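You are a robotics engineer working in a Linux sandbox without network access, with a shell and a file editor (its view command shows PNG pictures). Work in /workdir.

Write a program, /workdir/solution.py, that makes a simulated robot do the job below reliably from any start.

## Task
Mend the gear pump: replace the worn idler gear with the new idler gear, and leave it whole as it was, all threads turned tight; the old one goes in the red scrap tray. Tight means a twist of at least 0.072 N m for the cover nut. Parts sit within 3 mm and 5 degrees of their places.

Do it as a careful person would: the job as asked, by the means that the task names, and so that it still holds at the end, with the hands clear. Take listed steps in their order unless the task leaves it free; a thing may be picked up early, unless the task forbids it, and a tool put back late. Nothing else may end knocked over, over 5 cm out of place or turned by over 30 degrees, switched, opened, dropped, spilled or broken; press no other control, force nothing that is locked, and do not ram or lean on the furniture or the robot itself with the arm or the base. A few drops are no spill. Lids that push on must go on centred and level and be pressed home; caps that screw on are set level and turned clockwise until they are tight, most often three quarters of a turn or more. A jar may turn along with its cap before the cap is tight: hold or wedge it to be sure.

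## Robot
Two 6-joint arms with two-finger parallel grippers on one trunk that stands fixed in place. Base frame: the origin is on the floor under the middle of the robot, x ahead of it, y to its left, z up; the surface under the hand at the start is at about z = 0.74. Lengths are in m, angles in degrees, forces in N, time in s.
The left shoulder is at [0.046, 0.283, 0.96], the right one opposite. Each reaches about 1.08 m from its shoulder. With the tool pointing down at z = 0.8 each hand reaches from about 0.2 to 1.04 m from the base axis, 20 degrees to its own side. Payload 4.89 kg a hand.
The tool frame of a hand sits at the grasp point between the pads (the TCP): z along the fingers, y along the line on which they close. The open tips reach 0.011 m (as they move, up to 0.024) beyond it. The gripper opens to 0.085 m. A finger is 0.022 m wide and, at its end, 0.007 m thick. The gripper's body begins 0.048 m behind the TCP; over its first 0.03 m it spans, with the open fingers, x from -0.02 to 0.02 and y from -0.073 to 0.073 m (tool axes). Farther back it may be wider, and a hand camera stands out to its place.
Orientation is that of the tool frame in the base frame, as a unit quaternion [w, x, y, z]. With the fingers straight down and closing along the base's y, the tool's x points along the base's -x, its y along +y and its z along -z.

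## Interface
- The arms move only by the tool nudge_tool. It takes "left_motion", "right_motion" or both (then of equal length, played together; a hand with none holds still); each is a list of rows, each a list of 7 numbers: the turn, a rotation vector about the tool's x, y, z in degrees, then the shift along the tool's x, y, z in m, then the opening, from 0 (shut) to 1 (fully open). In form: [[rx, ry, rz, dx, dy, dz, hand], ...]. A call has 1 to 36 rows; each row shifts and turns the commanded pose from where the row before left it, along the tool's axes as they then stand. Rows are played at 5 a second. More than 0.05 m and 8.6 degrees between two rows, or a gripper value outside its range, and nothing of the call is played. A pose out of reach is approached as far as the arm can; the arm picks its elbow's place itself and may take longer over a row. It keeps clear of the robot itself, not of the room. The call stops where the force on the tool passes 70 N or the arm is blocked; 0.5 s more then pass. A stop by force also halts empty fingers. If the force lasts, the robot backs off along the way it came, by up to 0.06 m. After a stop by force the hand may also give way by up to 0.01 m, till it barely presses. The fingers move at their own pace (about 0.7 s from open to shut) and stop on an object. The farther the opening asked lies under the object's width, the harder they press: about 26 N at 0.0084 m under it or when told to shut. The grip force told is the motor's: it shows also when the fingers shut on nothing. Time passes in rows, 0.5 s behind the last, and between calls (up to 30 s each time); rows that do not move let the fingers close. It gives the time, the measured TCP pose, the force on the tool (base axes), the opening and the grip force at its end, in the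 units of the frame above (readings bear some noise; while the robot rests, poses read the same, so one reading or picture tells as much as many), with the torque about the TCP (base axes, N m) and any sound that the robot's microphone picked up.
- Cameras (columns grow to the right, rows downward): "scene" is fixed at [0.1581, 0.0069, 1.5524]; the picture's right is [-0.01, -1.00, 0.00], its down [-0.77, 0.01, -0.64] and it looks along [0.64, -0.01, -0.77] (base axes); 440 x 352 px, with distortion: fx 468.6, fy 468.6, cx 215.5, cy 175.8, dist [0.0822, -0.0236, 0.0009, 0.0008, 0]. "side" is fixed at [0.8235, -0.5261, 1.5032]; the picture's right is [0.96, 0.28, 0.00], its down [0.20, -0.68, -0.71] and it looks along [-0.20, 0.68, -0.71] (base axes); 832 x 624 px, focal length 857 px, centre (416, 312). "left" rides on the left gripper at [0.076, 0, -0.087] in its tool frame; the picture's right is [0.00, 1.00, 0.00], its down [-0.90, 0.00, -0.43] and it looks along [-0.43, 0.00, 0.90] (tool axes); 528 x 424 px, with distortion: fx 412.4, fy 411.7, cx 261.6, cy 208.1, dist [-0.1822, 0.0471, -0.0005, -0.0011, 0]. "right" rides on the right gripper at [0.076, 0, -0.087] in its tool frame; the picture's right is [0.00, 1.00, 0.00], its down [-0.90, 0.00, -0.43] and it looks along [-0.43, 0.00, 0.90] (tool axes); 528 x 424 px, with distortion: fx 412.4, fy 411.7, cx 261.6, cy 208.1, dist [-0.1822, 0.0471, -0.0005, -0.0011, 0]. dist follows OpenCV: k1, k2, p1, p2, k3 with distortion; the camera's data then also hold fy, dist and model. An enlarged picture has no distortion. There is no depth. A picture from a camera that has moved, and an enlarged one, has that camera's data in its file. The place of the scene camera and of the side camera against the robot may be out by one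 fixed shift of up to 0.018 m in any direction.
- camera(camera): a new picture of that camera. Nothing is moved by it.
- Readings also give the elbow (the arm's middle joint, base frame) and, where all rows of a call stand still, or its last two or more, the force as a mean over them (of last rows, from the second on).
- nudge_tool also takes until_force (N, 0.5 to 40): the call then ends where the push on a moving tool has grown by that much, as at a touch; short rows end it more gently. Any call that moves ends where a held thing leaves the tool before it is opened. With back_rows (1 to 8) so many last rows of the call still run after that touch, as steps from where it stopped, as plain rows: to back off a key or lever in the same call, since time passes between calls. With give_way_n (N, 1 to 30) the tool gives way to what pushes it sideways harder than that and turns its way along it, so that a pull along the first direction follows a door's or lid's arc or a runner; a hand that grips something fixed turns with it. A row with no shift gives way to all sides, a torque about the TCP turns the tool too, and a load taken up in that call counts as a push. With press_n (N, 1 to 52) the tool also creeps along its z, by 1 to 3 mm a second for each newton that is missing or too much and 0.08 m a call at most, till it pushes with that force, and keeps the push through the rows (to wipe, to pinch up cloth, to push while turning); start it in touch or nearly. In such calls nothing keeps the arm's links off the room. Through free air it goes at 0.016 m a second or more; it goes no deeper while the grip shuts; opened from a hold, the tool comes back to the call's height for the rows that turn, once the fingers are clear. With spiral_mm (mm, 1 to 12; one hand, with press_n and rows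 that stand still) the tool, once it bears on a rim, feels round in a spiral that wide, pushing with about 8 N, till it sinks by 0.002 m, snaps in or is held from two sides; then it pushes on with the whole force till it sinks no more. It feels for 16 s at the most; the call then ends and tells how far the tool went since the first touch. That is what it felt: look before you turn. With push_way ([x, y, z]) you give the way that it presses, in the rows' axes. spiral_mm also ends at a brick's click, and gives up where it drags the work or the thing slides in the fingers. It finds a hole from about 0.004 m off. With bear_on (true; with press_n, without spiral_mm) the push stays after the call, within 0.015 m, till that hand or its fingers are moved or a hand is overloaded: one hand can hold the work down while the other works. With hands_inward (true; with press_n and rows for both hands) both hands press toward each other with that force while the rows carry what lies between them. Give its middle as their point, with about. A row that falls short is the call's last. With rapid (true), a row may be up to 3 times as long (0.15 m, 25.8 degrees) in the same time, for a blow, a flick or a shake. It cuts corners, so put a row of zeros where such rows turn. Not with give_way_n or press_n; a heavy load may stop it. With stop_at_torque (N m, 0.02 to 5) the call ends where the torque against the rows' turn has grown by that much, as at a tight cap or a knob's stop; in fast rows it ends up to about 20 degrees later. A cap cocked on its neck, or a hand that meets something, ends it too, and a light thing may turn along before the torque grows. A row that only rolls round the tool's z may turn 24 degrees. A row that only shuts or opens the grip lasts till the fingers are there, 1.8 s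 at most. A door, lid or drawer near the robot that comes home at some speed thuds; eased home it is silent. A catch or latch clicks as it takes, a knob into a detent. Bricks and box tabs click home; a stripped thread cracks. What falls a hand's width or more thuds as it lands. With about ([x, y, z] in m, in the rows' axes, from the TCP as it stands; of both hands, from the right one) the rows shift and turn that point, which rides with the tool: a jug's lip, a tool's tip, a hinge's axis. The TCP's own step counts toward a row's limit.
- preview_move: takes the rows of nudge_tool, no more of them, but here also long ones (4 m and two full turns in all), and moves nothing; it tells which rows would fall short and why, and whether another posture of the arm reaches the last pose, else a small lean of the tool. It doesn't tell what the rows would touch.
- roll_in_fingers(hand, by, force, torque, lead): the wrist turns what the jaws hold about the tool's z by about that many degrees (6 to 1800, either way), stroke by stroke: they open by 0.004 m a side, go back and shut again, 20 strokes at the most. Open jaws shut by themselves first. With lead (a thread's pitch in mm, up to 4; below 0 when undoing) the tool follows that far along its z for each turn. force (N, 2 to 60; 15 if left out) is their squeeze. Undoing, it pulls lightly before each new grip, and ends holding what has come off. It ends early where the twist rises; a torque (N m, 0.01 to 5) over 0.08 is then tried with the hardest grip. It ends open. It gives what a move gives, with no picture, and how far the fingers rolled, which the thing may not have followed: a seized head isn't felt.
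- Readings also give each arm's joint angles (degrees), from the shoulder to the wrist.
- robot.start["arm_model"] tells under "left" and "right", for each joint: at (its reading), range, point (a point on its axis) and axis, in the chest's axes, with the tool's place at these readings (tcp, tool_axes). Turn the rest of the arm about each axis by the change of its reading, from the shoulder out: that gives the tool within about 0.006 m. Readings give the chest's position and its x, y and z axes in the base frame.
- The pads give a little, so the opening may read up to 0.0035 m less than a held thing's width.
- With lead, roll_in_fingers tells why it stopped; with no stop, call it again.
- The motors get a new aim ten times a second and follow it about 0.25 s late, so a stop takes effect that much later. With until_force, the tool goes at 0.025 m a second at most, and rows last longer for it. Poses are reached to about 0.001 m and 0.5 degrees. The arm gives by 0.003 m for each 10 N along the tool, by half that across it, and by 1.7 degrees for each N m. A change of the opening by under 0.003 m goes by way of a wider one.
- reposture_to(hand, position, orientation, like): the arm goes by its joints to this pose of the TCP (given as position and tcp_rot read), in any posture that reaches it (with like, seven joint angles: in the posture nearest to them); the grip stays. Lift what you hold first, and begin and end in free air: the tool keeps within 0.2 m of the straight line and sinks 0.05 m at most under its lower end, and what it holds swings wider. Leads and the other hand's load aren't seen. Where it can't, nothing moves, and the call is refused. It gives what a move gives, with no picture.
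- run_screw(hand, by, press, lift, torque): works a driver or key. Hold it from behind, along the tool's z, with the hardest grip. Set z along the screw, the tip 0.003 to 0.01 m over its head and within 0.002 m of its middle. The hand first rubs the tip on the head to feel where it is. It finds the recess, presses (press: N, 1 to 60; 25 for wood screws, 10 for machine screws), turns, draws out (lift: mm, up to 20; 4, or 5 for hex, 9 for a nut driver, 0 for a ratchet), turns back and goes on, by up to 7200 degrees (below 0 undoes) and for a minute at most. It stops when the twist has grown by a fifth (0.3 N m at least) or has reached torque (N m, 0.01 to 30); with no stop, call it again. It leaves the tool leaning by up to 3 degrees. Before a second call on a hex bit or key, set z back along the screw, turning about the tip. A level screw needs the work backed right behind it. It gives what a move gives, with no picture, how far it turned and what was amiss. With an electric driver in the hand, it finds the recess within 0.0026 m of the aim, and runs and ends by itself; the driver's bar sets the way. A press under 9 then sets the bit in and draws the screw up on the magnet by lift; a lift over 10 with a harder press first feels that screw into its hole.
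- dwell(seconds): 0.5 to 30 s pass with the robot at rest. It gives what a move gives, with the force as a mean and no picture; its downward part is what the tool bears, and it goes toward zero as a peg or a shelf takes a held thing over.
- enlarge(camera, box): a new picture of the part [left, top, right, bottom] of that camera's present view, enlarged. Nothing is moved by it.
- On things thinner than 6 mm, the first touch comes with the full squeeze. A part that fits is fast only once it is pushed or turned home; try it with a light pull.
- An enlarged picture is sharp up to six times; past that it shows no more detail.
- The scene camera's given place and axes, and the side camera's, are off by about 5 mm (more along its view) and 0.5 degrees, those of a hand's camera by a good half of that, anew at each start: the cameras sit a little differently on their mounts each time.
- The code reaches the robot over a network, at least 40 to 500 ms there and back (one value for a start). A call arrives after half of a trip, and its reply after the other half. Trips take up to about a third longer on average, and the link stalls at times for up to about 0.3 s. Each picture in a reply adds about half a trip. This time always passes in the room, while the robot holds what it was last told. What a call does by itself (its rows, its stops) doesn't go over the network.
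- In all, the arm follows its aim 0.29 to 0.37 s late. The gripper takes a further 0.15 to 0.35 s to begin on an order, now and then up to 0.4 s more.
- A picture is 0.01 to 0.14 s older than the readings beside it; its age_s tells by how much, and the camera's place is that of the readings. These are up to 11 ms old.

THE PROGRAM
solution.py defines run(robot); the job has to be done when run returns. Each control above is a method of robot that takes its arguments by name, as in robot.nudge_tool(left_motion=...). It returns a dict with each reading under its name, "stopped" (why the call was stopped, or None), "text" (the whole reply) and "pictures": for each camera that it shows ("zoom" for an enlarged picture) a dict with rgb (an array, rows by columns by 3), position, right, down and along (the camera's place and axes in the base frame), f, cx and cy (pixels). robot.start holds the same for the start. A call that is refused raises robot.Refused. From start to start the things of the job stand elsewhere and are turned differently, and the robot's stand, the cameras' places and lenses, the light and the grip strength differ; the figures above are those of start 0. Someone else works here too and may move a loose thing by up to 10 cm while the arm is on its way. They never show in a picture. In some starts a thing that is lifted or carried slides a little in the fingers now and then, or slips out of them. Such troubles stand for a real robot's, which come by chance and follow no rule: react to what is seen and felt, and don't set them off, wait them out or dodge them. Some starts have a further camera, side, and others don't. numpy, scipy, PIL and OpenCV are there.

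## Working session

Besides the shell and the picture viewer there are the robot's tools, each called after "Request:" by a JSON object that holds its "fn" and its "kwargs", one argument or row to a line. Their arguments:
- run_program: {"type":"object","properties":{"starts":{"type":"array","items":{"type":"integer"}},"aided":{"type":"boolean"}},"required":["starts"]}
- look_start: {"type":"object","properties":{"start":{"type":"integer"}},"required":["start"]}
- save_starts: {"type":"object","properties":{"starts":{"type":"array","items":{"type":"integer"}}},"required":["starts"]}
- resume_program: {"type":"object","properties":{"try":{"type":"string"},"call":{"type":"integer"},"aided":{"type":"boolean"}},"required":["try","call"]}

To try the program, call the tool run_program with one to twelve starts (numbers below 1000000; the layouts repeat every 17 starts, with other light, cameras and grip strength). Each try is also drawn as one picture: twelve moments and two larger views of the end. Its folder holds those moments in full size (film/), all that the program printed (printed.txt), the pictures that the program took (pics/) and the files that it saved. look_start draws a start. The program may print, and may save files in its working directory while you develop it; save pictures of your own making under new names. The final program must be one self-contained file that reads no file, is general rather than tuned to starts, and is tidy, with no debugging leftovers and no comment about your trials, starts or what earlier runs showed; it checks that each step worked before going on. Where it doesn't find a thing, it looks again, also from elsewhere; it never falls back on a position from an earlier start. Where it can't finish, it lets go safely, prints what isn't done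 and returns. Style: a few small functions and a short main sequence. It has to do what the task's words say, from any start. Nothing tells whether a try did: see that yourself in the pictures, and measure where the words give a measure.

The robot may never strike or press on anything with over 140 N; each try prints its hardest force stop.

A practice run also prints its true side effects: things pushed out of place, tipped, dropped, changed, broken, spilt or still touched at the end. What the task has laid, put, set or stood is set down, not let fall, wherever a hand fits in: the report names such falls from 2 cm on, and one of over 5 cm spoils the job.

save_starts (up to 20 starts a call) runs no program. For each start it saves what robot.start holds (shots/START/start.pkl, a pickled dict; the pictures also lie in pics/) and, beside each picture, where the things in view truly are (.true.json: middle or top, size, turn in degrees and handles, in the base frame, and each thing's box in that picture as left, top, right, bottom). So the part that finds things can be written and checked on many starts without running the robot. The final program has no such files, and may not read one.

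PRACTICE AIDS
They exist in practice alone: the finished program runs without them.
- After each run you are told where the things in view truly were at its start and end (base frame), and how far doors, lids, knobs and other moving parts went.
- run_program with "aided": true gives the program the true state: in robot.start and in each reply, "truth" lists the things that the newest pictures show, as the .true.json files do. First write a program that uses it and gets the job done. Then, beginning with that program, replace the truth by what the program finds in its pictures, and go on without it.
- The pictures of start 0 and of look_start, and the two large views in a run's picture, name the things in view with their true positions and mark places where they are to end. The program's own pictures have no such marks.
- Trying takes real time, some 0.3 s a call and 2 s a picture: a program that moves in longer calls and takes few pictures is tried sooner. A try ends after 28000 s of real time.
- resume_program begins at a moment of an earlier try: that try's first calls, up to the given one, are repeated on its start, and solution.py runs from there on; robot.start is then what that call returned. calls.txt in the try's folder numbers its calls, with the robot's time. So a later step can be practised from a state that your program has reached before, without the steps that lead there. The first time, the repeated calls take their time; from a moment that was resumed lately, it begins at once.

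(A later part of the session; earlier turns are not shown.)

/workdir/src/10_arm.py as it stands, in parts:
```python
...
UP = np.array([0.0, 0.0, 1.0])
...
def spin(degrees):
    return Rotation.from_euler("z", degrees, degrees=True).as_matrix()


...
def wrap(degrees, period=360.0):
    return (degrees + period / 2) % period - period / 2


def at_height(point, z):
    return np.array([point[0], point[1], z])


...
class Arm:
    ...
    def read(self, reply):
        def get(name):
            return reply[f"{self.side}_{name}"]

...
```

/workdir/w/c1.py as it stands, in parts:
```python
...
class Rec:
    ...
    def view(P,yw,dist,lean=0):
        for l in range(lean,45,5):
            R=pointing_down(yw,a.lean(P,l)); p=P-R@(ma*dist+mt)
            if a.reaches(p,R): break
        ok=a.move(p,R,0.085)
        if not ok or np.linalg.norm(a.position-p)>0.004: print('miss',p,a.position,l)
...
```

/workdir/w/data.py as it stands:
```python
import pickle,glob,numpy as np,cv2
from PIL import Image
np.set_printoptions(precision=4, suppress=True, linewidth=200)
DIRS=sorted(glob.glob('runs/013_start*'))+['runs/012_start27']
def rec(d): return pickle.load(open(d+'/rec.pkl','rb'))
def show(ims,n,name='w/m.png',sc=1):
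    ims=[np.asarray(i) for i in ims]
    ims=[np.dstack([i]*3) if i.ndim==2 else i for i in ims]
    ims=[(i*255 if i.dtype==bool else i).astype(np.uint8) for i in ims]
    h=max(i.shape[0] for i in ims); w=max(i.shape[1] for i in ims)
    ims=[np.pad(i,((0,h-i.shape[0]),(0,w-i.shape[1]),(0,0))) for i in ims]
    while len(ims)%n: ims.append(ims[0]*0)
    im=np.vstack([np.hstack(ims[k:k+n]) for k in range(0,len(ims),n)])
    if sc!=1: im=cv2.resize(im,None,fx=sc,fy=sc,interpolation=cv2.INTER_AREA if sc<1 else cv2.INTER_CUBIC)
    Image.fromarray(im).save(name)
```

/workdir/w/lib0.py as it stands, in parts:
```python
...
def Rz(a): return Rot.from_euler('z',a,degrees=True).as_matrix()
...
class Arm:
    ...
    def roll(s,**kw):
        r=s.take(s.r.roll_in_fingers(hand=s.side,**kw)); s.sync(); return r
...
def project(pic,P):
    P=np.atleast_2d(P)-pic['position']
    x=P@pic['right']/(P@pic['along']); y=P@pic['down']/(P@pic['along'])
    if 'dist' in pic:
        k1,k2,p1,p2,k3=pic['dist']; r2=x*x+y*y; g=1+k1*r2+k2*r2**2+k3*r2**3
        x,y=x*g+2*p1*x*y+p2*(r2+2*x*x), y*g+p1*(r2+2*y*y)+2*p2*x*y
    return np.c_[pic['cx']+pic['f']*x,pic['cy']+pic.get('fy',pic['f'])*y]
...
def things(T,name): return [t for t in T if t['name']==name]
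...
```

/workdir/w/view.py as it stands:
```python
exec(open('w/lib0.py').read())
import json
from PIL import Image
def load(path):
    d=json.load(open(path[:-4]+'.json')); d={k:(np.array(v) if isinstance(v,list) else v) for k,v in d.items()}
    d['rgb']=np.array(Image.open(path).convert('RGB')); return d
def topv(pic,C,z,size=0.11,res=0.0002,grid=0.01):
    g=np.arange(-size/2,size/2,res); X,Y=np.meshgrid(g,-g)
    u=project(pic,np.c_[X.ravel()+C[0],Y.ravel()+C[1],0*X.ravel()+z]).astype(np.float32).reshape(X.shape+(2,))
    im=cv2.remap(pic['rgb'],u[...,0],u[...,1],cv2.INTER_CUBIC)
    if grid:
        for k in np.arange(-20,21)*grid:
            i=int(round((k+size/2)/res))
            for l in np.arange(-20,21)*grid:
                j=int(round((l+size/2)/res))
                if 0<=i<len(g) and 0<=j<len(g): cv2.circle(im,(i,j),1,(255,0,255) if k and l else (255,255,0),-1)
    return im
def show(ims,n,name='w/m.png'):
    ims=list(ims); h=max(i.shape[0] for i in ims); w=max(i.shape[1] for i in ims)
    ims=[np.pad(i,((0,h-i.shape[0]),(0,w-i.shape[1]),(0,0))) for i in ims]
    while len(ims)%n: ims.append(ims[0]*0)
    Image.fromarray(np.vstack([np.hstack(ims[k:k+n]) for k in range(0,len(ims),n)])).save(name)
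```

View /workdir/w/m.png

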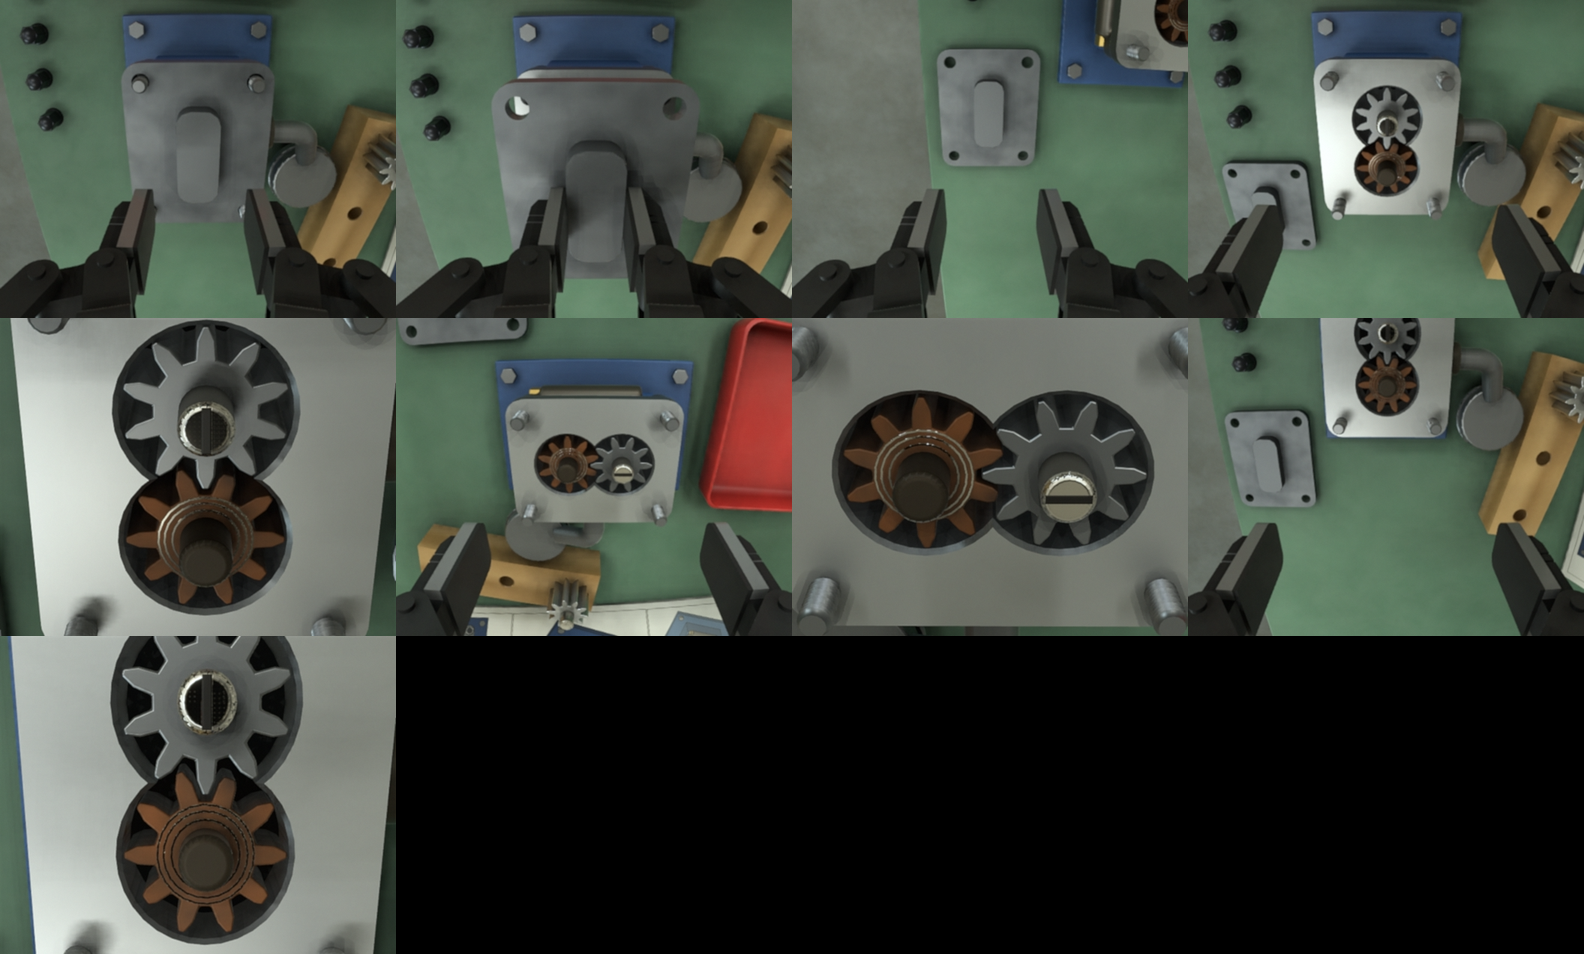

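```bash
cd /workdir && python3 w/maps.py; cat runs/013_start17/printed.txt | cut -c1-220; cat runs/013_start29/printed.txt | cut -c1-220
```

```text
0 [('new id', [0.133, 0.065], 16.0), ('red sc', [-0.18, 0.037], -27.0), ('leafle', [0.024, 0.303], -2.0)] base [-0.52 -0.46]
1 [('new id', [0.122, 0.03], 2.0), ('red sc', [-0.176, -0.022], 21.0), ('leafle', [0.081, 0.261], -3.0)] base [-0.52 -0.51]
2 [('new id', [0.023, 0.149], -10.0), ('red sc', [-0.157, -0.011], -4.0), ('leafle', [0.035, 0.304], 4.0)] base [-0.62 -0.36]
3 [('new id', [0.145, 0.112], -25.0), ('red sc', [-0.161, -0.031], 27.0), ('leafle', [-0.037, 0.269], 3.0)] base [-0.57 -0.41]
4 [('new id', [0.182, 0.063], -6.0), ('red sc', [-0.158, 0.055], -12.0)] base [-0.52 -0.46]
5 [('new id', [0.173, -0.044], 4.0), ('red sc', [-0.202, 0.004], -13.0), ('leafle', [0.087, 0.234], 5.0)] base [-0.57 -0.51]
6 [('new id', [0.115, -0.103], 10.0), ('red sc', [-0.204, 0.062], -12.0)] base [-0.52 -0.36]
7 [('new id', [0.156, -0.119], 3.0), ('red sc', [-0.171, -0.024], -14.0), ('leafle', [0.144, 0.225], 0.0)] base [-0.52 -0.41]
8 [('new id', [0.13, -0.049], -19.0), ('red sc', [-0.202, -0.023], 0.0)] base [-0.52 -0.56]
9 [('new id', [0.156, 0.136], -25.0), ('red sc', [-0.18, 0.057], 13.0), ('leafle', [-0.053, 0.313], -2.0)] base [-0.57 -0.36]
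10 [('new id', [0.186, 0.136], -27.0), ('red sc', [-0.166, 0.08], 9.0), ('leafle', [-0.018, 0.306], -2.0)] base [-0.52 -0.46]
11 [('new id', [0.146, -0.048], 23.0), ('red sc', [-0.198, -0.047], 6.0), ('leafle', [0.129, 0.278], 11.0)] base [-0.62 -0.51]
12 [('new id', [0.192, 0.065], 23.0), ('red sc', [-0.17, 0.02], 6.0), ('leafle', [0.104, 0.312], -3.0)] base [-0.62 -0.36]
13 [('new id', [0.165, 0.03], -5.0), ('red sc', [-0.209, 0.007], -8.0), ('leafle', [-0.017, 0.306], -5.0)] base [-0.62 -0.46]
14 [('new id', [0.148, 0.06], -6.0), ('red sc', [-0.166, -0.013], 0.0), ('leafle', [-0.034, 0.252], -9.0)] base [-0.62 -0.41]
15 [('new id', [0.193, -0.01], -17.0), ('red sc', [-0.172, 0.0], -9.0), ('leafle', [0.021, 0.234], -3.0)] base [-0.57 -0.41]
16 [('new id', [0.151, 0.038], -33.0), ('red sc', [-0.185, -0.013], 17.0)] base [-0.52 -0.46]
lean 0 grip 0.0121 gear moved [0. 0. 0.]
held 41.2 0.0121 [ 0.  -0.2 40.1] -43 0
carry 43.9 0.0121 [ 0.3 -0.2 40.2] -43 0
   ! 46.6 ['heard: thud, thud', 'stopped in row 11 (right hand): the held thing left the tool; the commanded pose is now the measured one']
carry 46.6 0.0001 [ 155.6 -199.5  895.9] -13 124
carry 49.0 0.0001 [ 569.3 -122.2  917.7] -42 90
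carry 51.0 0.0001 [ 449.5 -108.   920.3] -42 90
lean 0 grip 0.0117 gear moved [0. 0. 0.]
held 54.2 0.0117 [ 1.   0.2 38.8] 12 0
carry 58.2 0.0117 [ 1.1 -0.3 39.2] 12 1
   ! 61.9 ['heard: thud']
carry 61.9 0.0001 [  4.7 -36.  180.6] -3 90
   ! 63.3 ['stopped in row 1 (left hand): the held thing left the tool; the commanded pose is now the measured one']
carry 63.3 0.0001 [  4.8 -36.  180.6] -3 90
carry 66.2 0.0001 [131.8  14.3 178.9] -63 90
```

View /workdir/w/m.png

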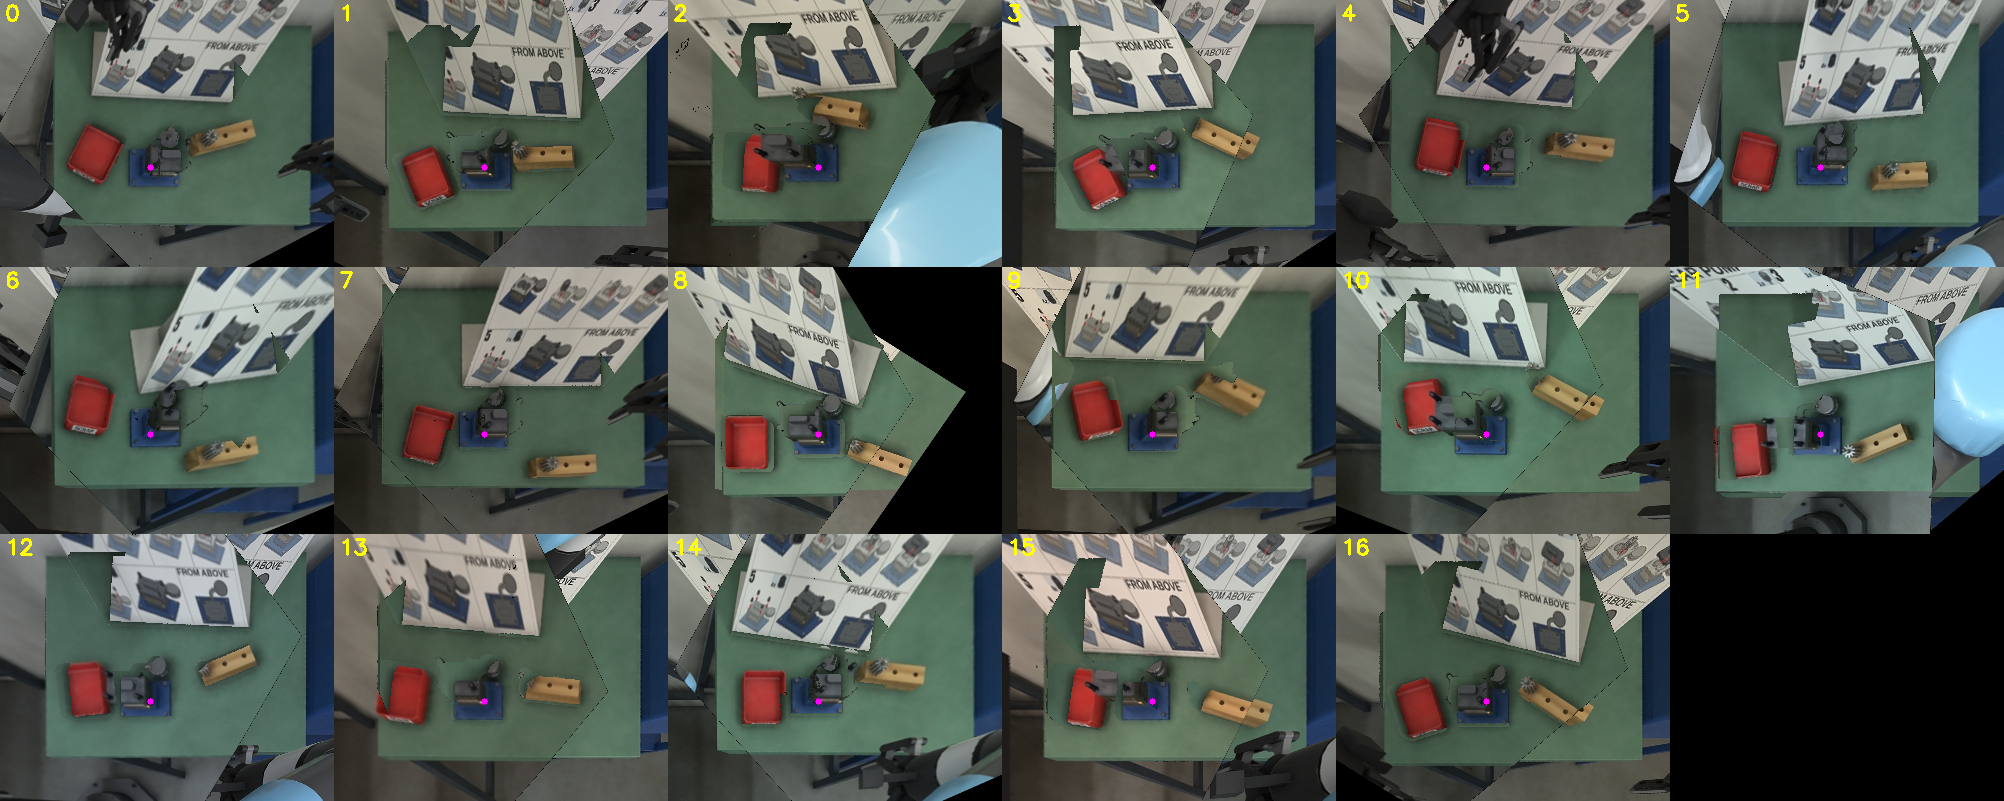

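```bash
cd /workdir && python3 - <<'EOF'
exec(open('w/data.py').read())
ims=[]
for i in (3,1):
    s=pickle.load(open(f'shots/{i}/start.pkl','rb'))
    ims.append(s['pictures']['side']['rgb']); 
show(ims,2,sc=1.2)
EOF
```

```text
(no output)
```

View /workdir/w/m.png

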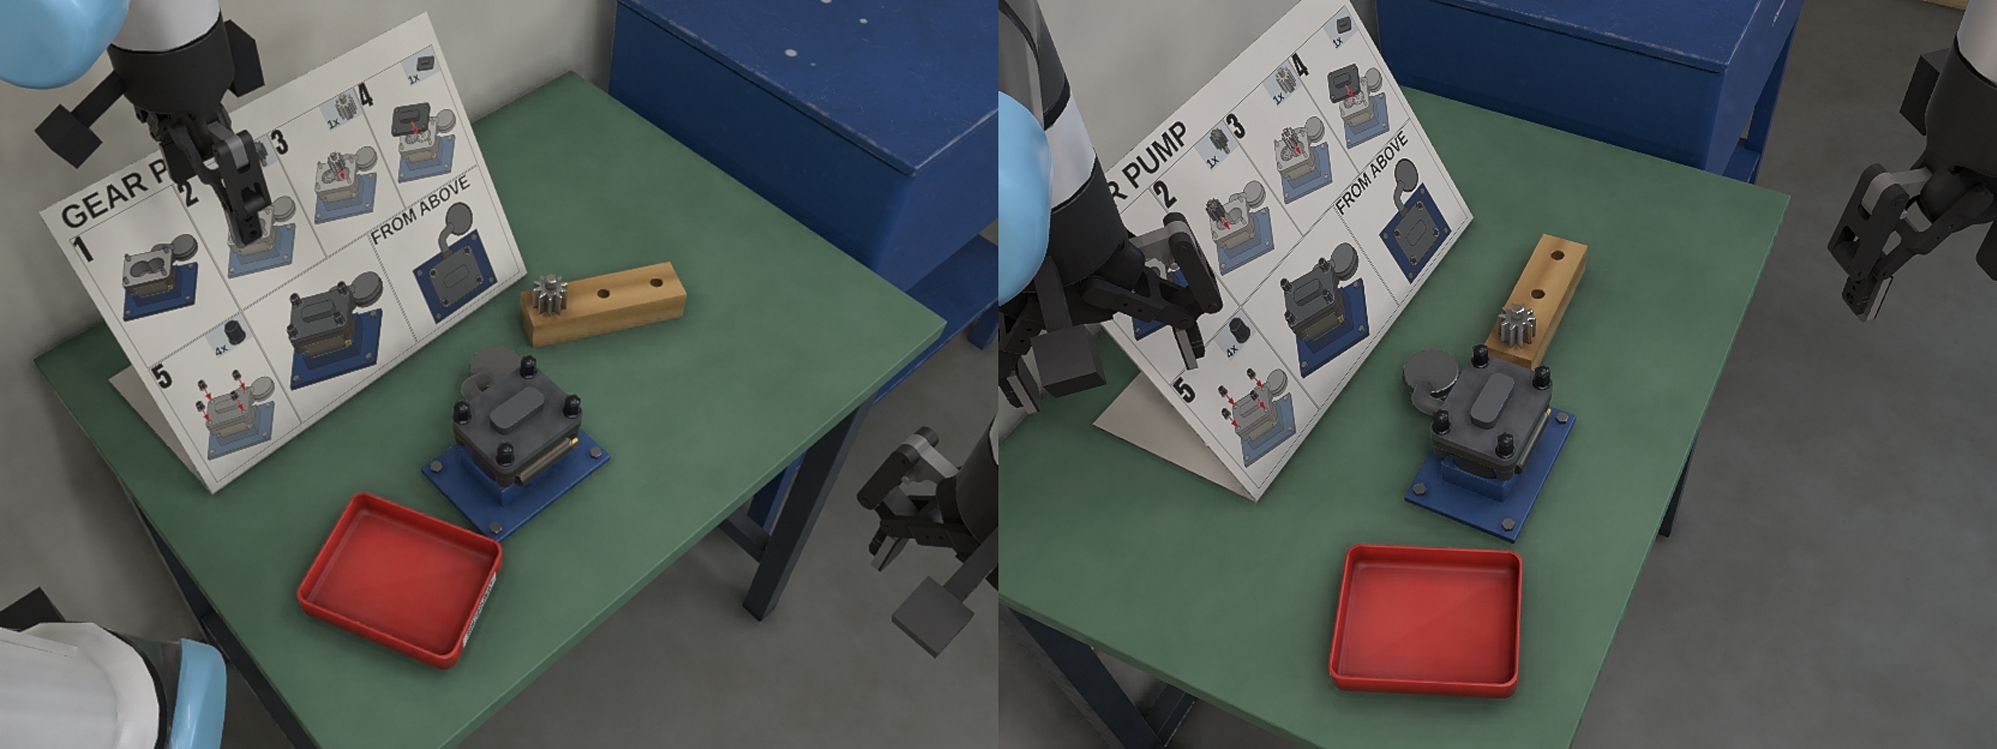

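```bash
cd /workdir && python3 - <<'EOF'
exec(open('w/lib0.py').read()); exec(open('w/data.py').read())
import collections
c=collections.Counter()
for s in [pickle.load(open(f'shots/{i}/start.pkl','rb')) for i in range(17)]+[rec(d)['start'] for d in DIRS]:
    for k,p in s['pictures'].items(): c[(k,p.get('model'),p['rgb'].shape,round(p['f']),tuple(np.round(p.get('dist',[0]),2)))]+=1
for k,v in sorted(c.items(),key=str): print(k,v)
def col(p,P):
    u=project(p,P)[0].round().astype(int); return np.median(p['rgb'][u[1]-2:u[1]+3,u[0]-2:u[0]+3].reshape(-1,3),0)
def t(c): return np.array([np.log(c[1]/c[0]),np.log(c[1]/c[2])]).round(2), int(c[1])
for d in DIRS:
    r=rec(d); x=r['rec'][3]; c=things(x['truth'],'pump cover')[0]; C=np.array(c['centre']); C[2]=0; R=Rz(c['yaw'])
    L=lambda *v:C+R@v
    m=r['rec'][6]; tr_=things(m['truth'],'red scrap tray')[0]; b=things(r['rec'][7]['truth'],'gear block')
    print(d[-2:],'green',*t(col(x['pic'],L(0,-0.08,0.74))),'|',*t(col(m['pic'],L(0,-0.1,0.74))),'cover',*t(col(x['pic'],L(0,0,0.837))),'blue',*t(col(m['pic'],L(-0.062,0,0.748))),'red',*t(col(m['pic'],np.array(tr_['centre']))),'wood',*(t(col(r['rec'][7]['pic'],np.array(b[0]['centre'])+Rz(b[0]['yaw'])@[0.03,0,0.018])) if b else ()),'nut',*t(col(x['pic'],L(0.04,0.03,0.836))))
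EOF
```

```text
('left', 'radial', (424, 528, 3), 412, (np.float64(-0.18), np.float64(0.05), np.float64(-0.0), np.float64(-0.0), np.float64(0.0))) 30
('right', 'radial', (424, 528, 3), 412, (np.float64(-0.18), np.float64(0.05), np.float64(-0.0), np.float64(-0.0), np.float64(0.0))) 30
('scene', 'radial', (352, 440, 3), 376, (np.float64(0.08), np.float64(-0.02), np.float64(0.0), np.float64(0.0), np.float64(0.0))) 2
('scene', 'radial', (352, 440, 3), 396, (np.float64(0.08), np.float64(-0.02), np.float64(0.0), np.float64(0.0), np.float64(0.0))) 1
('scene', 'radial', (352, 440, 3), 400, (np.float64(0.08), np.float64(-0.02), np.float64(0.0), np.float64(0.0), np.float64(0.0))) 1
('scene', 'radial', (352, 440, 3), 406, (np.float64(0.08), np.float64(-0.02), np.float64(0.0), np.float64(0.0), np.float64(0.0))) 1
('scene', 'radial', (352, 440, 3), 419, (np.float64(0.08), np.float64(-0.02), np.float64(0.0), np.float64(0.0), np.float64(0.0))) 1
('scene', 'radial', (352, 440, 3), 423, (np.float64(0.08), np.float64(-0.02), np.float64(0.0), np.float64(0.0), np.float64(0.0))) 1
('scene', 'radial', (352, 440, 3), 424, (np.float64(0.08), np.float64(-0.02), np.float64(0.0), np.float64(0.0), np.float64(0.0))) 1
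('scene', 'radial', (352, 440, 3), 426, (np.float64(0.08), np.float64(-0.02), np.float64(0.0), np.float64(0.0), np.float64(0.0))) 1
('scene', 'radial', (352, 440, 3), 428, (np.float64(0.08), np.float64(-0.02), np.float64(0.0), np.float64(0.0), np.float64(0.0))) 1
('scene', 'radial', (352, 440, 3), 440, (np.float64(0.08), np.float64(-0.02), np.float64(0.0), np.float64(0.0), np.float64(0.0))) 1
('scene', 'radial', (352, 440, 3), 441, (np.float64(0.08), np.float64(-0.02), np.float64(0.0), np.float64(0.0), np.float64(0.0))) 1
('scene', 'radial', (352, 440, 3), 446, (np.float64(0.08), np.float64(-0.02), np.float64(0.0), np.float64(0.0), np.float64(0.0))) 2
('scene', 'radial', (352, 440, 3), 448, (np.float64(0.08), np.float64(-0.02), np.float64(0.0), np.float64(0.0), np.float64(0.0))) 1
('scene', 'radial', (352, 440, 3), 451, (np.float64(0.08), np.float64(-0.02), np.float64(0.0), np.float64(0.0), np.float64(0.0))) 1
('scene', 'radial', (352, 440, 3), 459, (np.float64(0.08), np.float64(-0.02), np.float64(0.0), np.float64(0.0), np.float64(0.0))) 1
('scene', 'radial', (352, 440, 3), 462, (np.float64(0.08), np.float64(-0.02), np.float64(0.0), np.float64(0.0), np.float64(0.0))) 1
('scene', 'radial', (352, 440, 3), 464, (np.float64(0.08), np.float64(-0.02), np.float64(0.0), np.float64(0.0), np.float64(0.0))) 2
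('scene', 'radial', (352, 440, 3), 465, (np.float64(0.08), np.float64(-0.02), np.float64(0.0), np.float64(0.0), np.float64(0.0))) 1
('scene', 'radial', (352, 440, 3), 469, (np.float64(0.08), np.float64(-0.02), np.float64(0.0), np.float64(0.0), np.float64(0.0))) 9
('side', None, (624, 832, 3), 712, (np.int64(0),)) 1
('side', None, (624, 832, 3), 742, (np.int64(0),)) 1
('side', None, (624, 832, 3), 777, (np.int64(0),)) 1
('side', None, (624, 832, 3), 778, (np.int64(0),)) 1
('side', None, (624, 832, 3), 801, (np.int64(0),)) 1
('side', None, (624, 832, 3), 806, (np.int64(0),)) 1
('side', None, (624, 832, 3), 808, (np.int64(0),)) 1
('side', None, (624, 832, 3), 810, (np.int64(0),)) 1
('side', None, (624, 832, 3), 811, (np.int64(0),)) 1
('side', None, (624, 832, 3), 813, (np.int64(0),)) 1
('side', None, (624, 832, 3), 827, (np.int64(0),)) 1
('side', None, (624, 832, 3), 838, (np.int64(0),)) 1
('side', None, (624, 832, 3), 851, (np.int64(0),)) 1
('side', None, (624, 832, 3), 857, (np.int64(0),)) 17
17 green [0.26 0.17] 110 | [0.25 0.18] 118 cover [ 0.03 -0.03] 79 blue [ 0.37 -0.39] 62 red [-1.24  0.09] 47 wood [-0.24  0.44] 129 nut [ 0.   -0.12] 31
18 green [0.24 0.16] 130 | [0.26 0.16] 132 cover [ 0.02 -0.03] 89 blue [ 0.33 -0.41] 67 red [-1.13  0.07] 59 wood [-0.21  0.4 ] 140 nut [ 0.1  -0.13] 22
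19 green [0.23 0.19] 128 | [0.25 0.2 ] 109 cover [ 0.   -0.01] 109 blue [ 0.34 -0.39] 55 red [-1.2   0.11] 49 wood [-0.24  0.47] 114 nut [ 0.03 -0.05] 36
20 green [0.22 0.23] 132 | [0.24 0.24] 125 cover [0.01 0.05] 111 blue [ 0.35 -0.36] 68 red [-1.07  0.16] 69 wood [-0.23  0.5 ] 153 nut [0. 0.] 20
21 green [0.25 0.15] 115 | [0.26 0.16] 127 cover [ 0.03 -0.04] 81 blue [ 0.35 -0.41] 65 red [-1.2   0.08] 51 wood [-0.25  0.46] 109 nut [ 0.02 -0.09] 61
22 green [0.25 0.17] 138 | [0.27 0.19] 131 cover [ 0.03 -0.02] 109 blue [ 0.39 -0.4 ] 71 red [-1.17  0.11] 57 wood [-0.19  0.42] 151 nut [ 0.   -0.09] 22
23 green [0.29 0.18] 119 | [0.29 0.18] 126 cover [0.07 0.  ] 90 blue [ 0.39 -0.41] 80 red [-1.14  0.12] 55 wood [-0.18  0.42] 139 nut [ 0.08 -0.05] 39
24 green [0.28 0.14] 120 | [0.27 0.14] 121 cover [ 0.05 -0.05] 89 blue [ 0.36 -0.45] 66 red [-1.11  0.05] 57 wood [-0.18  0.37] 142 nut [ 0.07 -0.08] 46
25 green [0.17 0.23] 133 | [0.16 0.23] 148 cover [-0.05  0.04] 96 blue [ 0.26 -0.34] 71 red [-1.21  0.14] 67 wood [-0.27  0.45] 165 nut [-0.09  0.  ] 31
26 green [0.22 0.14] 129 | [0.24 0.17] 118 cover [-0.02 -0.06] 104 blue [ 0.35 -0.42] 65 red [-1.21  0.06] 52 wood [-0.27  0.43] 137 nut [-0.02 -0.12] 47
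28 green [0.27 0.17] 150 | [0.28 0.17] 124 cover [ 0.05 -0.04] 110 blue [ 0.39 -0.43] 71 red [-1.08  0.05] 62 wood [-0.21  0.42] 145 nut [ 0.05 -0.02] 43
29 green [0.17 0.23] 109 | [0.18 0.25] 92 cover [-0.04  0.03] 89 blue [ 0.29 -0.37] 51 red [-1.26  0.15] 44 wood [-0.28  0.48] 118 nut [-0.1  -0.05] 19
27 green [0.27 0.13] 119 | [0.28 0.16] 118 cover [ 0.05 -0.04] 89 blue [ 0.36 -0.41] 66 red [-1.2   0.06] 48 wood [-0.21  0.41] 132 nut [ 0.06 -0.06] 32
```

```bash
cd /workdir && python3 - <<'EOF'
exec(open('w/view.py').read()); exec(open('w/data.py').read())
r=rec('runs/013_start18')
ims=[]
x=r['rec'][8]; g=things(x['truth'],'new idler gear')[0]
ims.append(topv(x['zoom'],g['centre'],0.804,0.05,0.0001,0.005))
x=r['rec'][9]
ims.append(topv(x['zoom'],g['centre'],0.804,0.05,0.0001,0.005))
p=load('runs/007_start2/pics/128_zoom.png'); ims.append(topv(p,[0.62+0.0155,0.36],0.818,0.05,0.0001,0.005))
x=r['rec'][1]; c=things(x['truth'],'pump cover')[0]
ims.append(topv(x['pic'],c['centre'],0.826,0.125,0.00025,0.01))
p=load('runs/007_start2/pics/125_zoom.png'); ims.append(topv(p,[0.62,0.36],0.818,0.1,0.0002,0.005))
p=load('runs/007_start2/pics/107_left.png'); ims.append(topv(p,[0.62,0.36],0.826,0.125,0.00025,0.01))
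show(ims,3)
EOF
```

```text
(no output)
```

View /workdir/w/m.png

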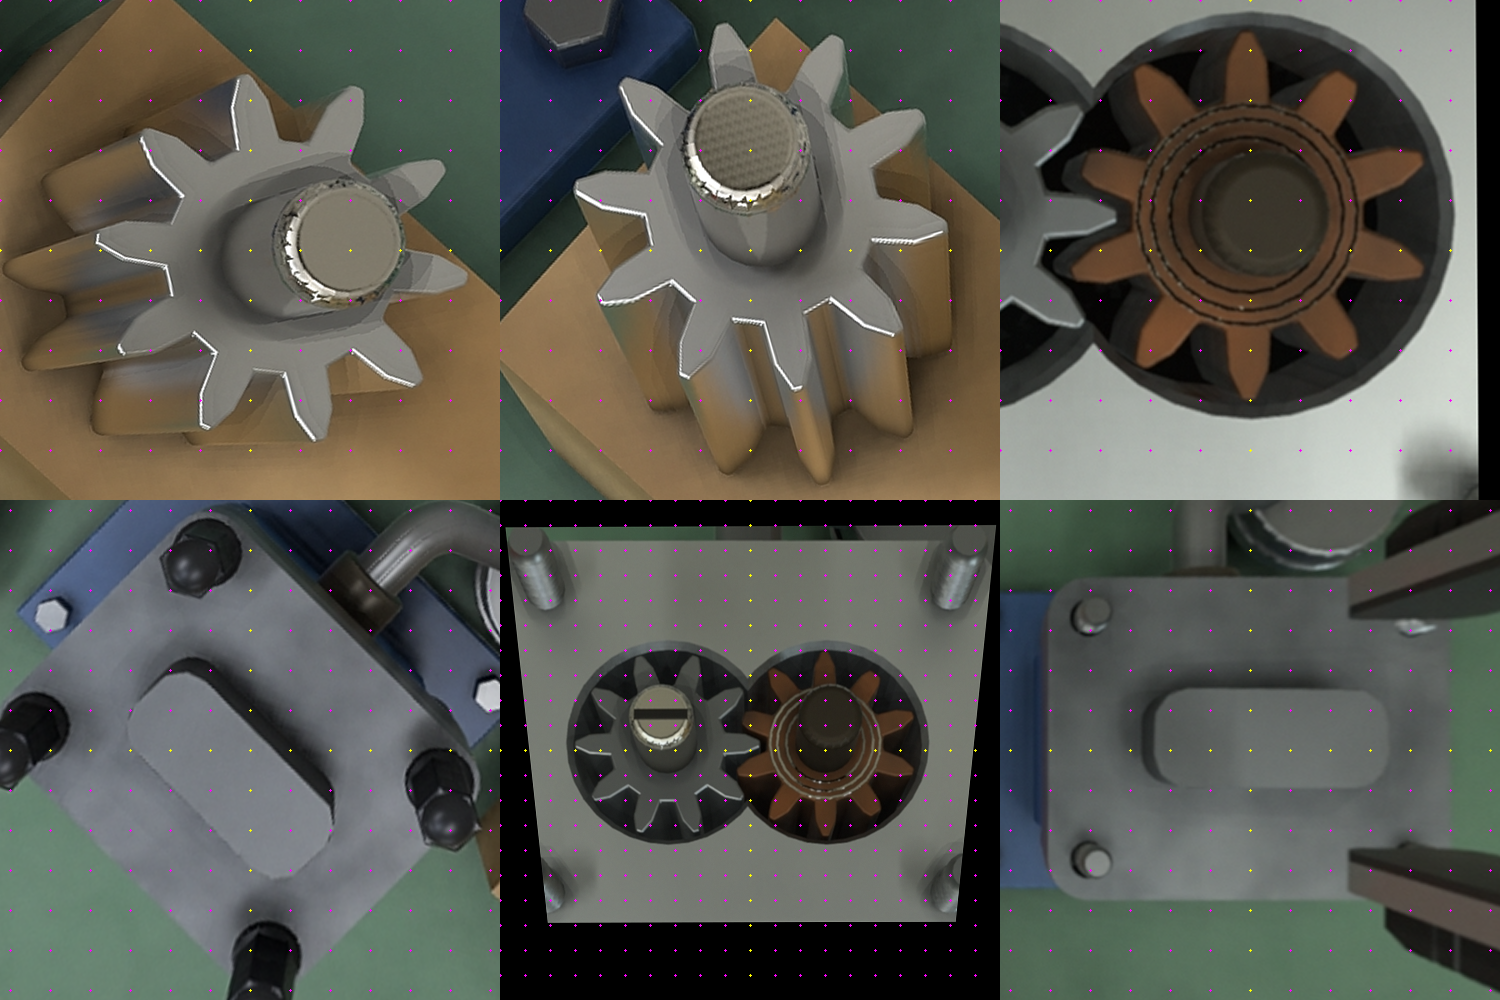

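```bash
cd /workdir && cat > src/20_picture.py <<'EOF'


# Tints are (log green/red, log green/blue), with the colour cast taken out.
TINTS = {"bench": (0.24, 0.19), "grey": (0.02, -0.02), "blue": (0.35, -0.39),
         "red": (-1.15, 0.1), "wood": (-0.22, 0.43), "rust": (-0.45, 0.35)}


class Picture:
    """A picture with its lens and the pose of its camera."""

    def __init__(self, data):
        self.rgb = data["rgb"].astype(np.float32)
        self.position = np.array(data["position"])
        self.axes = np.array([data["right"], data["down"], data["along"]]).T
        self.focal = np.array([data["f"], data.get("fy", data["f"])])
        self.centre = np.array([data["cx"], data["cy"]])
        self.dist = np.array(data.get("dist", np.zeros(5)), float)
        logs = np.log(cv2.GaussianBlur(self.rgb, (0, 0), 1.0) + 1)
        tint = logs[..., 1:2] - logs[..., ::2]
        bench = np.array(TINTS["bench"])
        for _ in range(4):
            green = (np.linalg.norm(tint - bench, axis=2) < 0.11) & (self.rgb[..., 1] > 40)
            bench = np.median(tint[green], axis=0) if green.sum() > 500 else bench
        self.tint = (tint - bench + TINTS["bench"]).astype(np.float32)
        self.light = self.rgb.mean(axis=2) / np.median(self.rgb[green] if green.sum() > 500 else self.rgb)

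    def mask(self, colour, within):
        return (np.linalg.norm(self.tint - TINTS[colour], axis=2) < within).astype(np.float32)

    def pixels(self, points):
        seen = (points - self.position) @ self.axes
        x, y = np.moveaxis(np.clip(seen[..., :2] / np.maximum(seen[..., 2:], 0.01), -1.2, 1.2), -1, 0)
        k1, k2, p1, p2, k3 = self.dist
        r2 = x * x + y * y
        gain = 1 + r2 * (k1 + r2 * (k2 + r2 * k3)) + 2 * (p1 * y + p2 * x)
        return np.stack([x * gain + p2 * r2, y * gain + p1 * r2], axis=-1) * self.focal + self.centre

    def ray(self, pixel):
        plain = (np.array(pixel, float).reshape(1, 1, 2) - self.centre) / self.focal
        way = self.axes @ np.append(cv2.undistortPoints(plain, np.eye(3), self.dist), 1)
        return way / np.linalg.norm(way)

    def sample(self, layer, pixels, outside=np.nan):
        places = np.atleast_3d(pixels.T).T.astype(np.float32)
        values = cv2.remap(layer, places[..., 0], places[..., 1], cv2.INTER_LINEAR,
                           borderMode=cv2.BORDER_CONSTANT, borderValue=(outside,) * 3)
        return values.reshape(pixels.shape[:-1] + layer.shape[2:])

    def at(self, layer, points, outside=np.nan):
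        return self.sample(layer, self.pixels(points), outside)


def grid(centre, cells, pitch):
    """A level square of points round centre, cells to each side."""
    x, y = np.meshgrid(*[np.arange(-cells, cells + 1) * pitch] * 2)
    return centre + np.stack([x, y, 0 * x], axis=-1)


class Outline:
    """A level edge of a part: points on it, and the way out of the part at each."""

    def __init__(self, corners, z, closed=True, spacing=0.001):
        corners = np.array(corners, float)
        points, normals = [], []
        for start, end in list(zip(corners, np.roll(corners, -1, axis=0)))[:None if closed else -1]:
            length = np.linalg.norm(end - start)
            count = max(round(length / spacing), 1)
            points += [[*(start + (end - start) * (k + 0.5) / count), z] for k in range(count)]
            normals += [[(end - start)[1] / length, (start - end)[0] / length, 0]] * count
        self.points, self.normals, self.z = np.array(points), np.array(normals), z


def arc(x, y, radius, first, last, count):
    angles = np.radians(np.linspace(first, last, count))
    return [(x + radius * np.cos(a), y + radius * np.sin(a)) for a in angles]


def rounded(length, width, radius):
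    x, y = length / 2 - radius, width / 2 - radius
    return [point for k, (a, b) in enumerate([(x, y), (-x, y), (-x, -y), (x, -y)])
            for point in arc(a, b, radius, 90 * k, 90 * k + 90, 7)]


def match(picture, shape, around, radius, yaws, pitch=0.001):
    """Search round a point for a level part; gives its place, yaw and a score up to 1."""
    reach, scores = int(radius / pitch), 0
    for outline in shape:
        size = int(np.linalg.norm(outline.points[:, :2], axis=1).max() / pitch) + 2
        flat = picture.at(picture.rgb, grid(around + outline.z * UP, reach + size, pitch))
        flat = cv2.GaussianBlur(np.log(flat + 10), (0, 0), 0.8)
        slope = (np.gradient(flat, axis=1) + 1j * np.gradient(flat, axis=0)) ** 2
        field = np.nan_to_num(slope.sum(axis=2) / (np.abs(slope).sum(axis=2) + 0.002 + 0j).real)
        field = np.dstack([field.real, field.imag]).astype(np.float32)
        layers = []
        for yaw in yaws:
            cells = np.round(outline.points @ spin(yaw).T / pitch).astype(int) + size
            way = (outline.normals @ spin(yaw).T @ [1, 1j, 0]) ** 2
            template = np.zeros((2 * size + 1, 2 * size + 1, 2), np.float32)
            np.add.at(template, (cells[:, 1], cells[:, 0]), np.c_[way.real, way.imag])
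            layers.append(cv2.matchTemplate(field, template, cv2.TM_CCORR))
        scores = scores + np.array(layers) / sum(len(other.points) for other in shape)
    turn, row, column = np.unravel_index(scores.argmax(), scores.shape)
    return around + np.array([column - reach, row - reach, 0]) * pitch, yaws[turn], scores.max()


def nearest_edges(picture, points, normals, reach):
    """For points of an outline: which have an edge near, its pixel, and the way across it."""
    pixels = picture.pixels(points)
    along = picture.pixels(points + 1e-4 * np.cross(UP, normals)) - pixels
    along /= np.linalg.norm(along, axis=1, keepdims=True) + 1e-12
    across = along[:, ::-1] * [1, -1]
    steps = np.arange(-reach - 1, reach + 1.1, 0.5)
    line = pixels[:, None] + steps[:, None] * across[:, None]
    colours = sum(picture.sample(picture.rgb, line + k * along[:, None]) for k in (-1, 0, 1)) / 3
    slope = np.linalg.norm(colours[:, 2:] - colours[:, :-2], axis=2)
    slope = np.nan_to_num(ndimage.gaussian_filter1d(slope, 1.0, axis=1))
    before, here, after = slope[:, :-2], slope[:, 1:-1], slope[:, 2:]
    peaks = here * (here > before) * (here >= after) * np.exp(-(steps[2:-2] / reach) ** 2)
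    best = np.arange(len(points)), peaks.argmax(axis=1)
    between = 0.25 * (before - after)[best] / np.minimum((before - 2 * here + after)[best], -1e-6)
    found = peaks[best] > 4
    return found, (pixels + (steps[2:-2][best[1]] + between)[:, None] * across)[found], across[found]
EOF
cat > w/t_cal.py <<'EOF'
exec(open('src/10_arm.py').read()); exec(open('src/20_picture.py').read()); exec(open('w/data.py').read())
import time
def things(T,name): return [t for t in T if t['name']==name]
COVER=[Outline(rounded(0.098,0.078,0.01),0.0),Outline(rounded(0.054,0.023,0.009),0.011)]
PLATE=[Outline([(0.074,-0.055),(0.074,0.055),(-0.074,0.055),(-0.074,-0.055)],-0.078)]
rng=np.random.default_rng(0)
for d in DIRS:
    r=rec(d); x=r['rec'][0]; c=things(x['truth'],'pump cover')[0]
    nuts={tuple(t['centre']) for y in r['rec'][:6] for t in things(y['truth'],'cover nut')}
    C=at_height(np.mean(list(nuts),0),0.826)
    t0=time.time(); p=Picture(x['pic'])
    P,yaw,s=match(p,COVER+PLATE,C+[0.02,-0.02,0],0.07,np.arange(0,180,3.),0.0015)
    out=[]
    for y in r['rec'][1:6]:
        P2,yaw2,s2=match(Picture(y['pic']),COVER+PLATE,P,0.012,yaw+np.arange(-3,3.1,1))
        out.append(f'{((P2-C)[:2]*1000).round(0)} {wrap(yaw2-c["yaw"],180):.0f} {s2:.2f}')
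    print(d[-2:],((P-C)*1000).round(1),wrap(yaw-c['yaw'],180),round(s,2),f'{time.time()-t0:.1f}s',' | '.join(out))
EOF
python3 w/t_cal.py
```

```text
17 [-1.  -0.5  0. ] 0.0 0.63 0.9s [-1.  3.] 0 0.46 | [-3.  2.] 1 0.49 | [-1. -0.] 0 0.46 | [ 1. -0.] -1 0.43 | [3. 1.] 0 0.50
18 [ 3.5 -0.5  0. ] 0.0 0.62 0.9s [-3.  0.] 0 0.44 | [-1. -2.] 1 0.49 | [3. 0.] 1 0.45 | [3. 2.] 0 0.39 | [1. 3.] 0 0.50
19 [-2.5 -0.5  0. ] 0.0 0.62 0.9s [-0.  1.] 0 0.45 | [-2.  1.] -1 0.43 | [-3. -1.] 0 0.50 | [-2. -2.] 0 0.44 | [ 2. -1.] 0 0.50
20 [-1.  1.  0.] 0.0 0.54 0.9s [ 0. -2.] 0 0.40 | [-2. -2.] 0 0.38 | [-1.  1.] 2 0.41 | [-4.  0.] 1 0.37 | [ 0. -1.] 0 0.46
21 [-4. -2.  0.] 0.0 0.71 0.9s [1. 4.] -1 0.53 | [-3.  4.] 0 0.54 | [-3.  0.] 0 0.59 | [-1. -2.] 0 0.57 | [3. 0.] 1 0.53
22 [ 2.  -0.5  0. ] 0.0 0.59 0.9s [ 1. -3.] 0 0.50 | [ 3. -3.] 0 0.49 | [2. 0.] 0 0.58 | [0. 0.] 0 0.59 | [-1. -1.] 0 0.56
23 [ 0.5 -3.5  0. ] 0.0 0.68 0.9s [-1. -0.] 0 0.49 | [-2. -2.] 1 0.54 | [ 1. -2.] 0 0.60 | [ 2. -0.] 0 0.62 | [1. 2.] -1 0.55
24 [-1.   2.5  0. ] 0.0 0.67 0.9s [ 3. -3.] 0 0.51 | [2. 1.] 1 0.53 | [-1.  2.] 1 0.55 | [-4. -1.] 0 0.55 | [-2. -4.] 0 0.58
25 [ 2. -2.  0.] 0.0 0.68 0.9s [-5.  0.] 0 0.51 | [-4. -3.] 1 0.61 | [ 1. -3.] 0 0.55 | [3. 2.] 0 0.46 | [0. 4.] 0 0.55
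26 [-4.  1.  0.] 0.0 0.58 0.9s [3. 0.] 0 0.40 | [-3.  2.] 0 0.38 | [-5.  0.] 0 0.44 | [-5. -1.] 0 0.39 | [ 2. -4.] 0 0.43
28 [-2.5 -2.   0. ] 0.0 0.6 0.9s [-2.  1.] 1 0.52 | [-3. -1.] -1 0.46 | [-1. -2.] 0 0.52 | [ 1. -2.] 0 0.57 | [2. 1.] 1 0.56
29 [0.5 4.  0. ] 0.0 0.59 0.9s [ 1. -3.] 1 0.47 | [2. 0.] 0 0.41 | [1. 3.] 0 0.48 | [-3.  3.] 1 0.44 | [-3.  0.] 0 0.51
27 [ 0.5 -3.5  0. ] 0.0 0.65 0.9s [-0.  2.] 0 0.52 | [-2. -1.] 0 0.58 | [ 1. -3.] 0 0.53 | [ 3. -2.] 0 0.48 | [ 4. -0.] 0 0.54<string>:92: RuntimeWarning: invalid value encountered in divide
```

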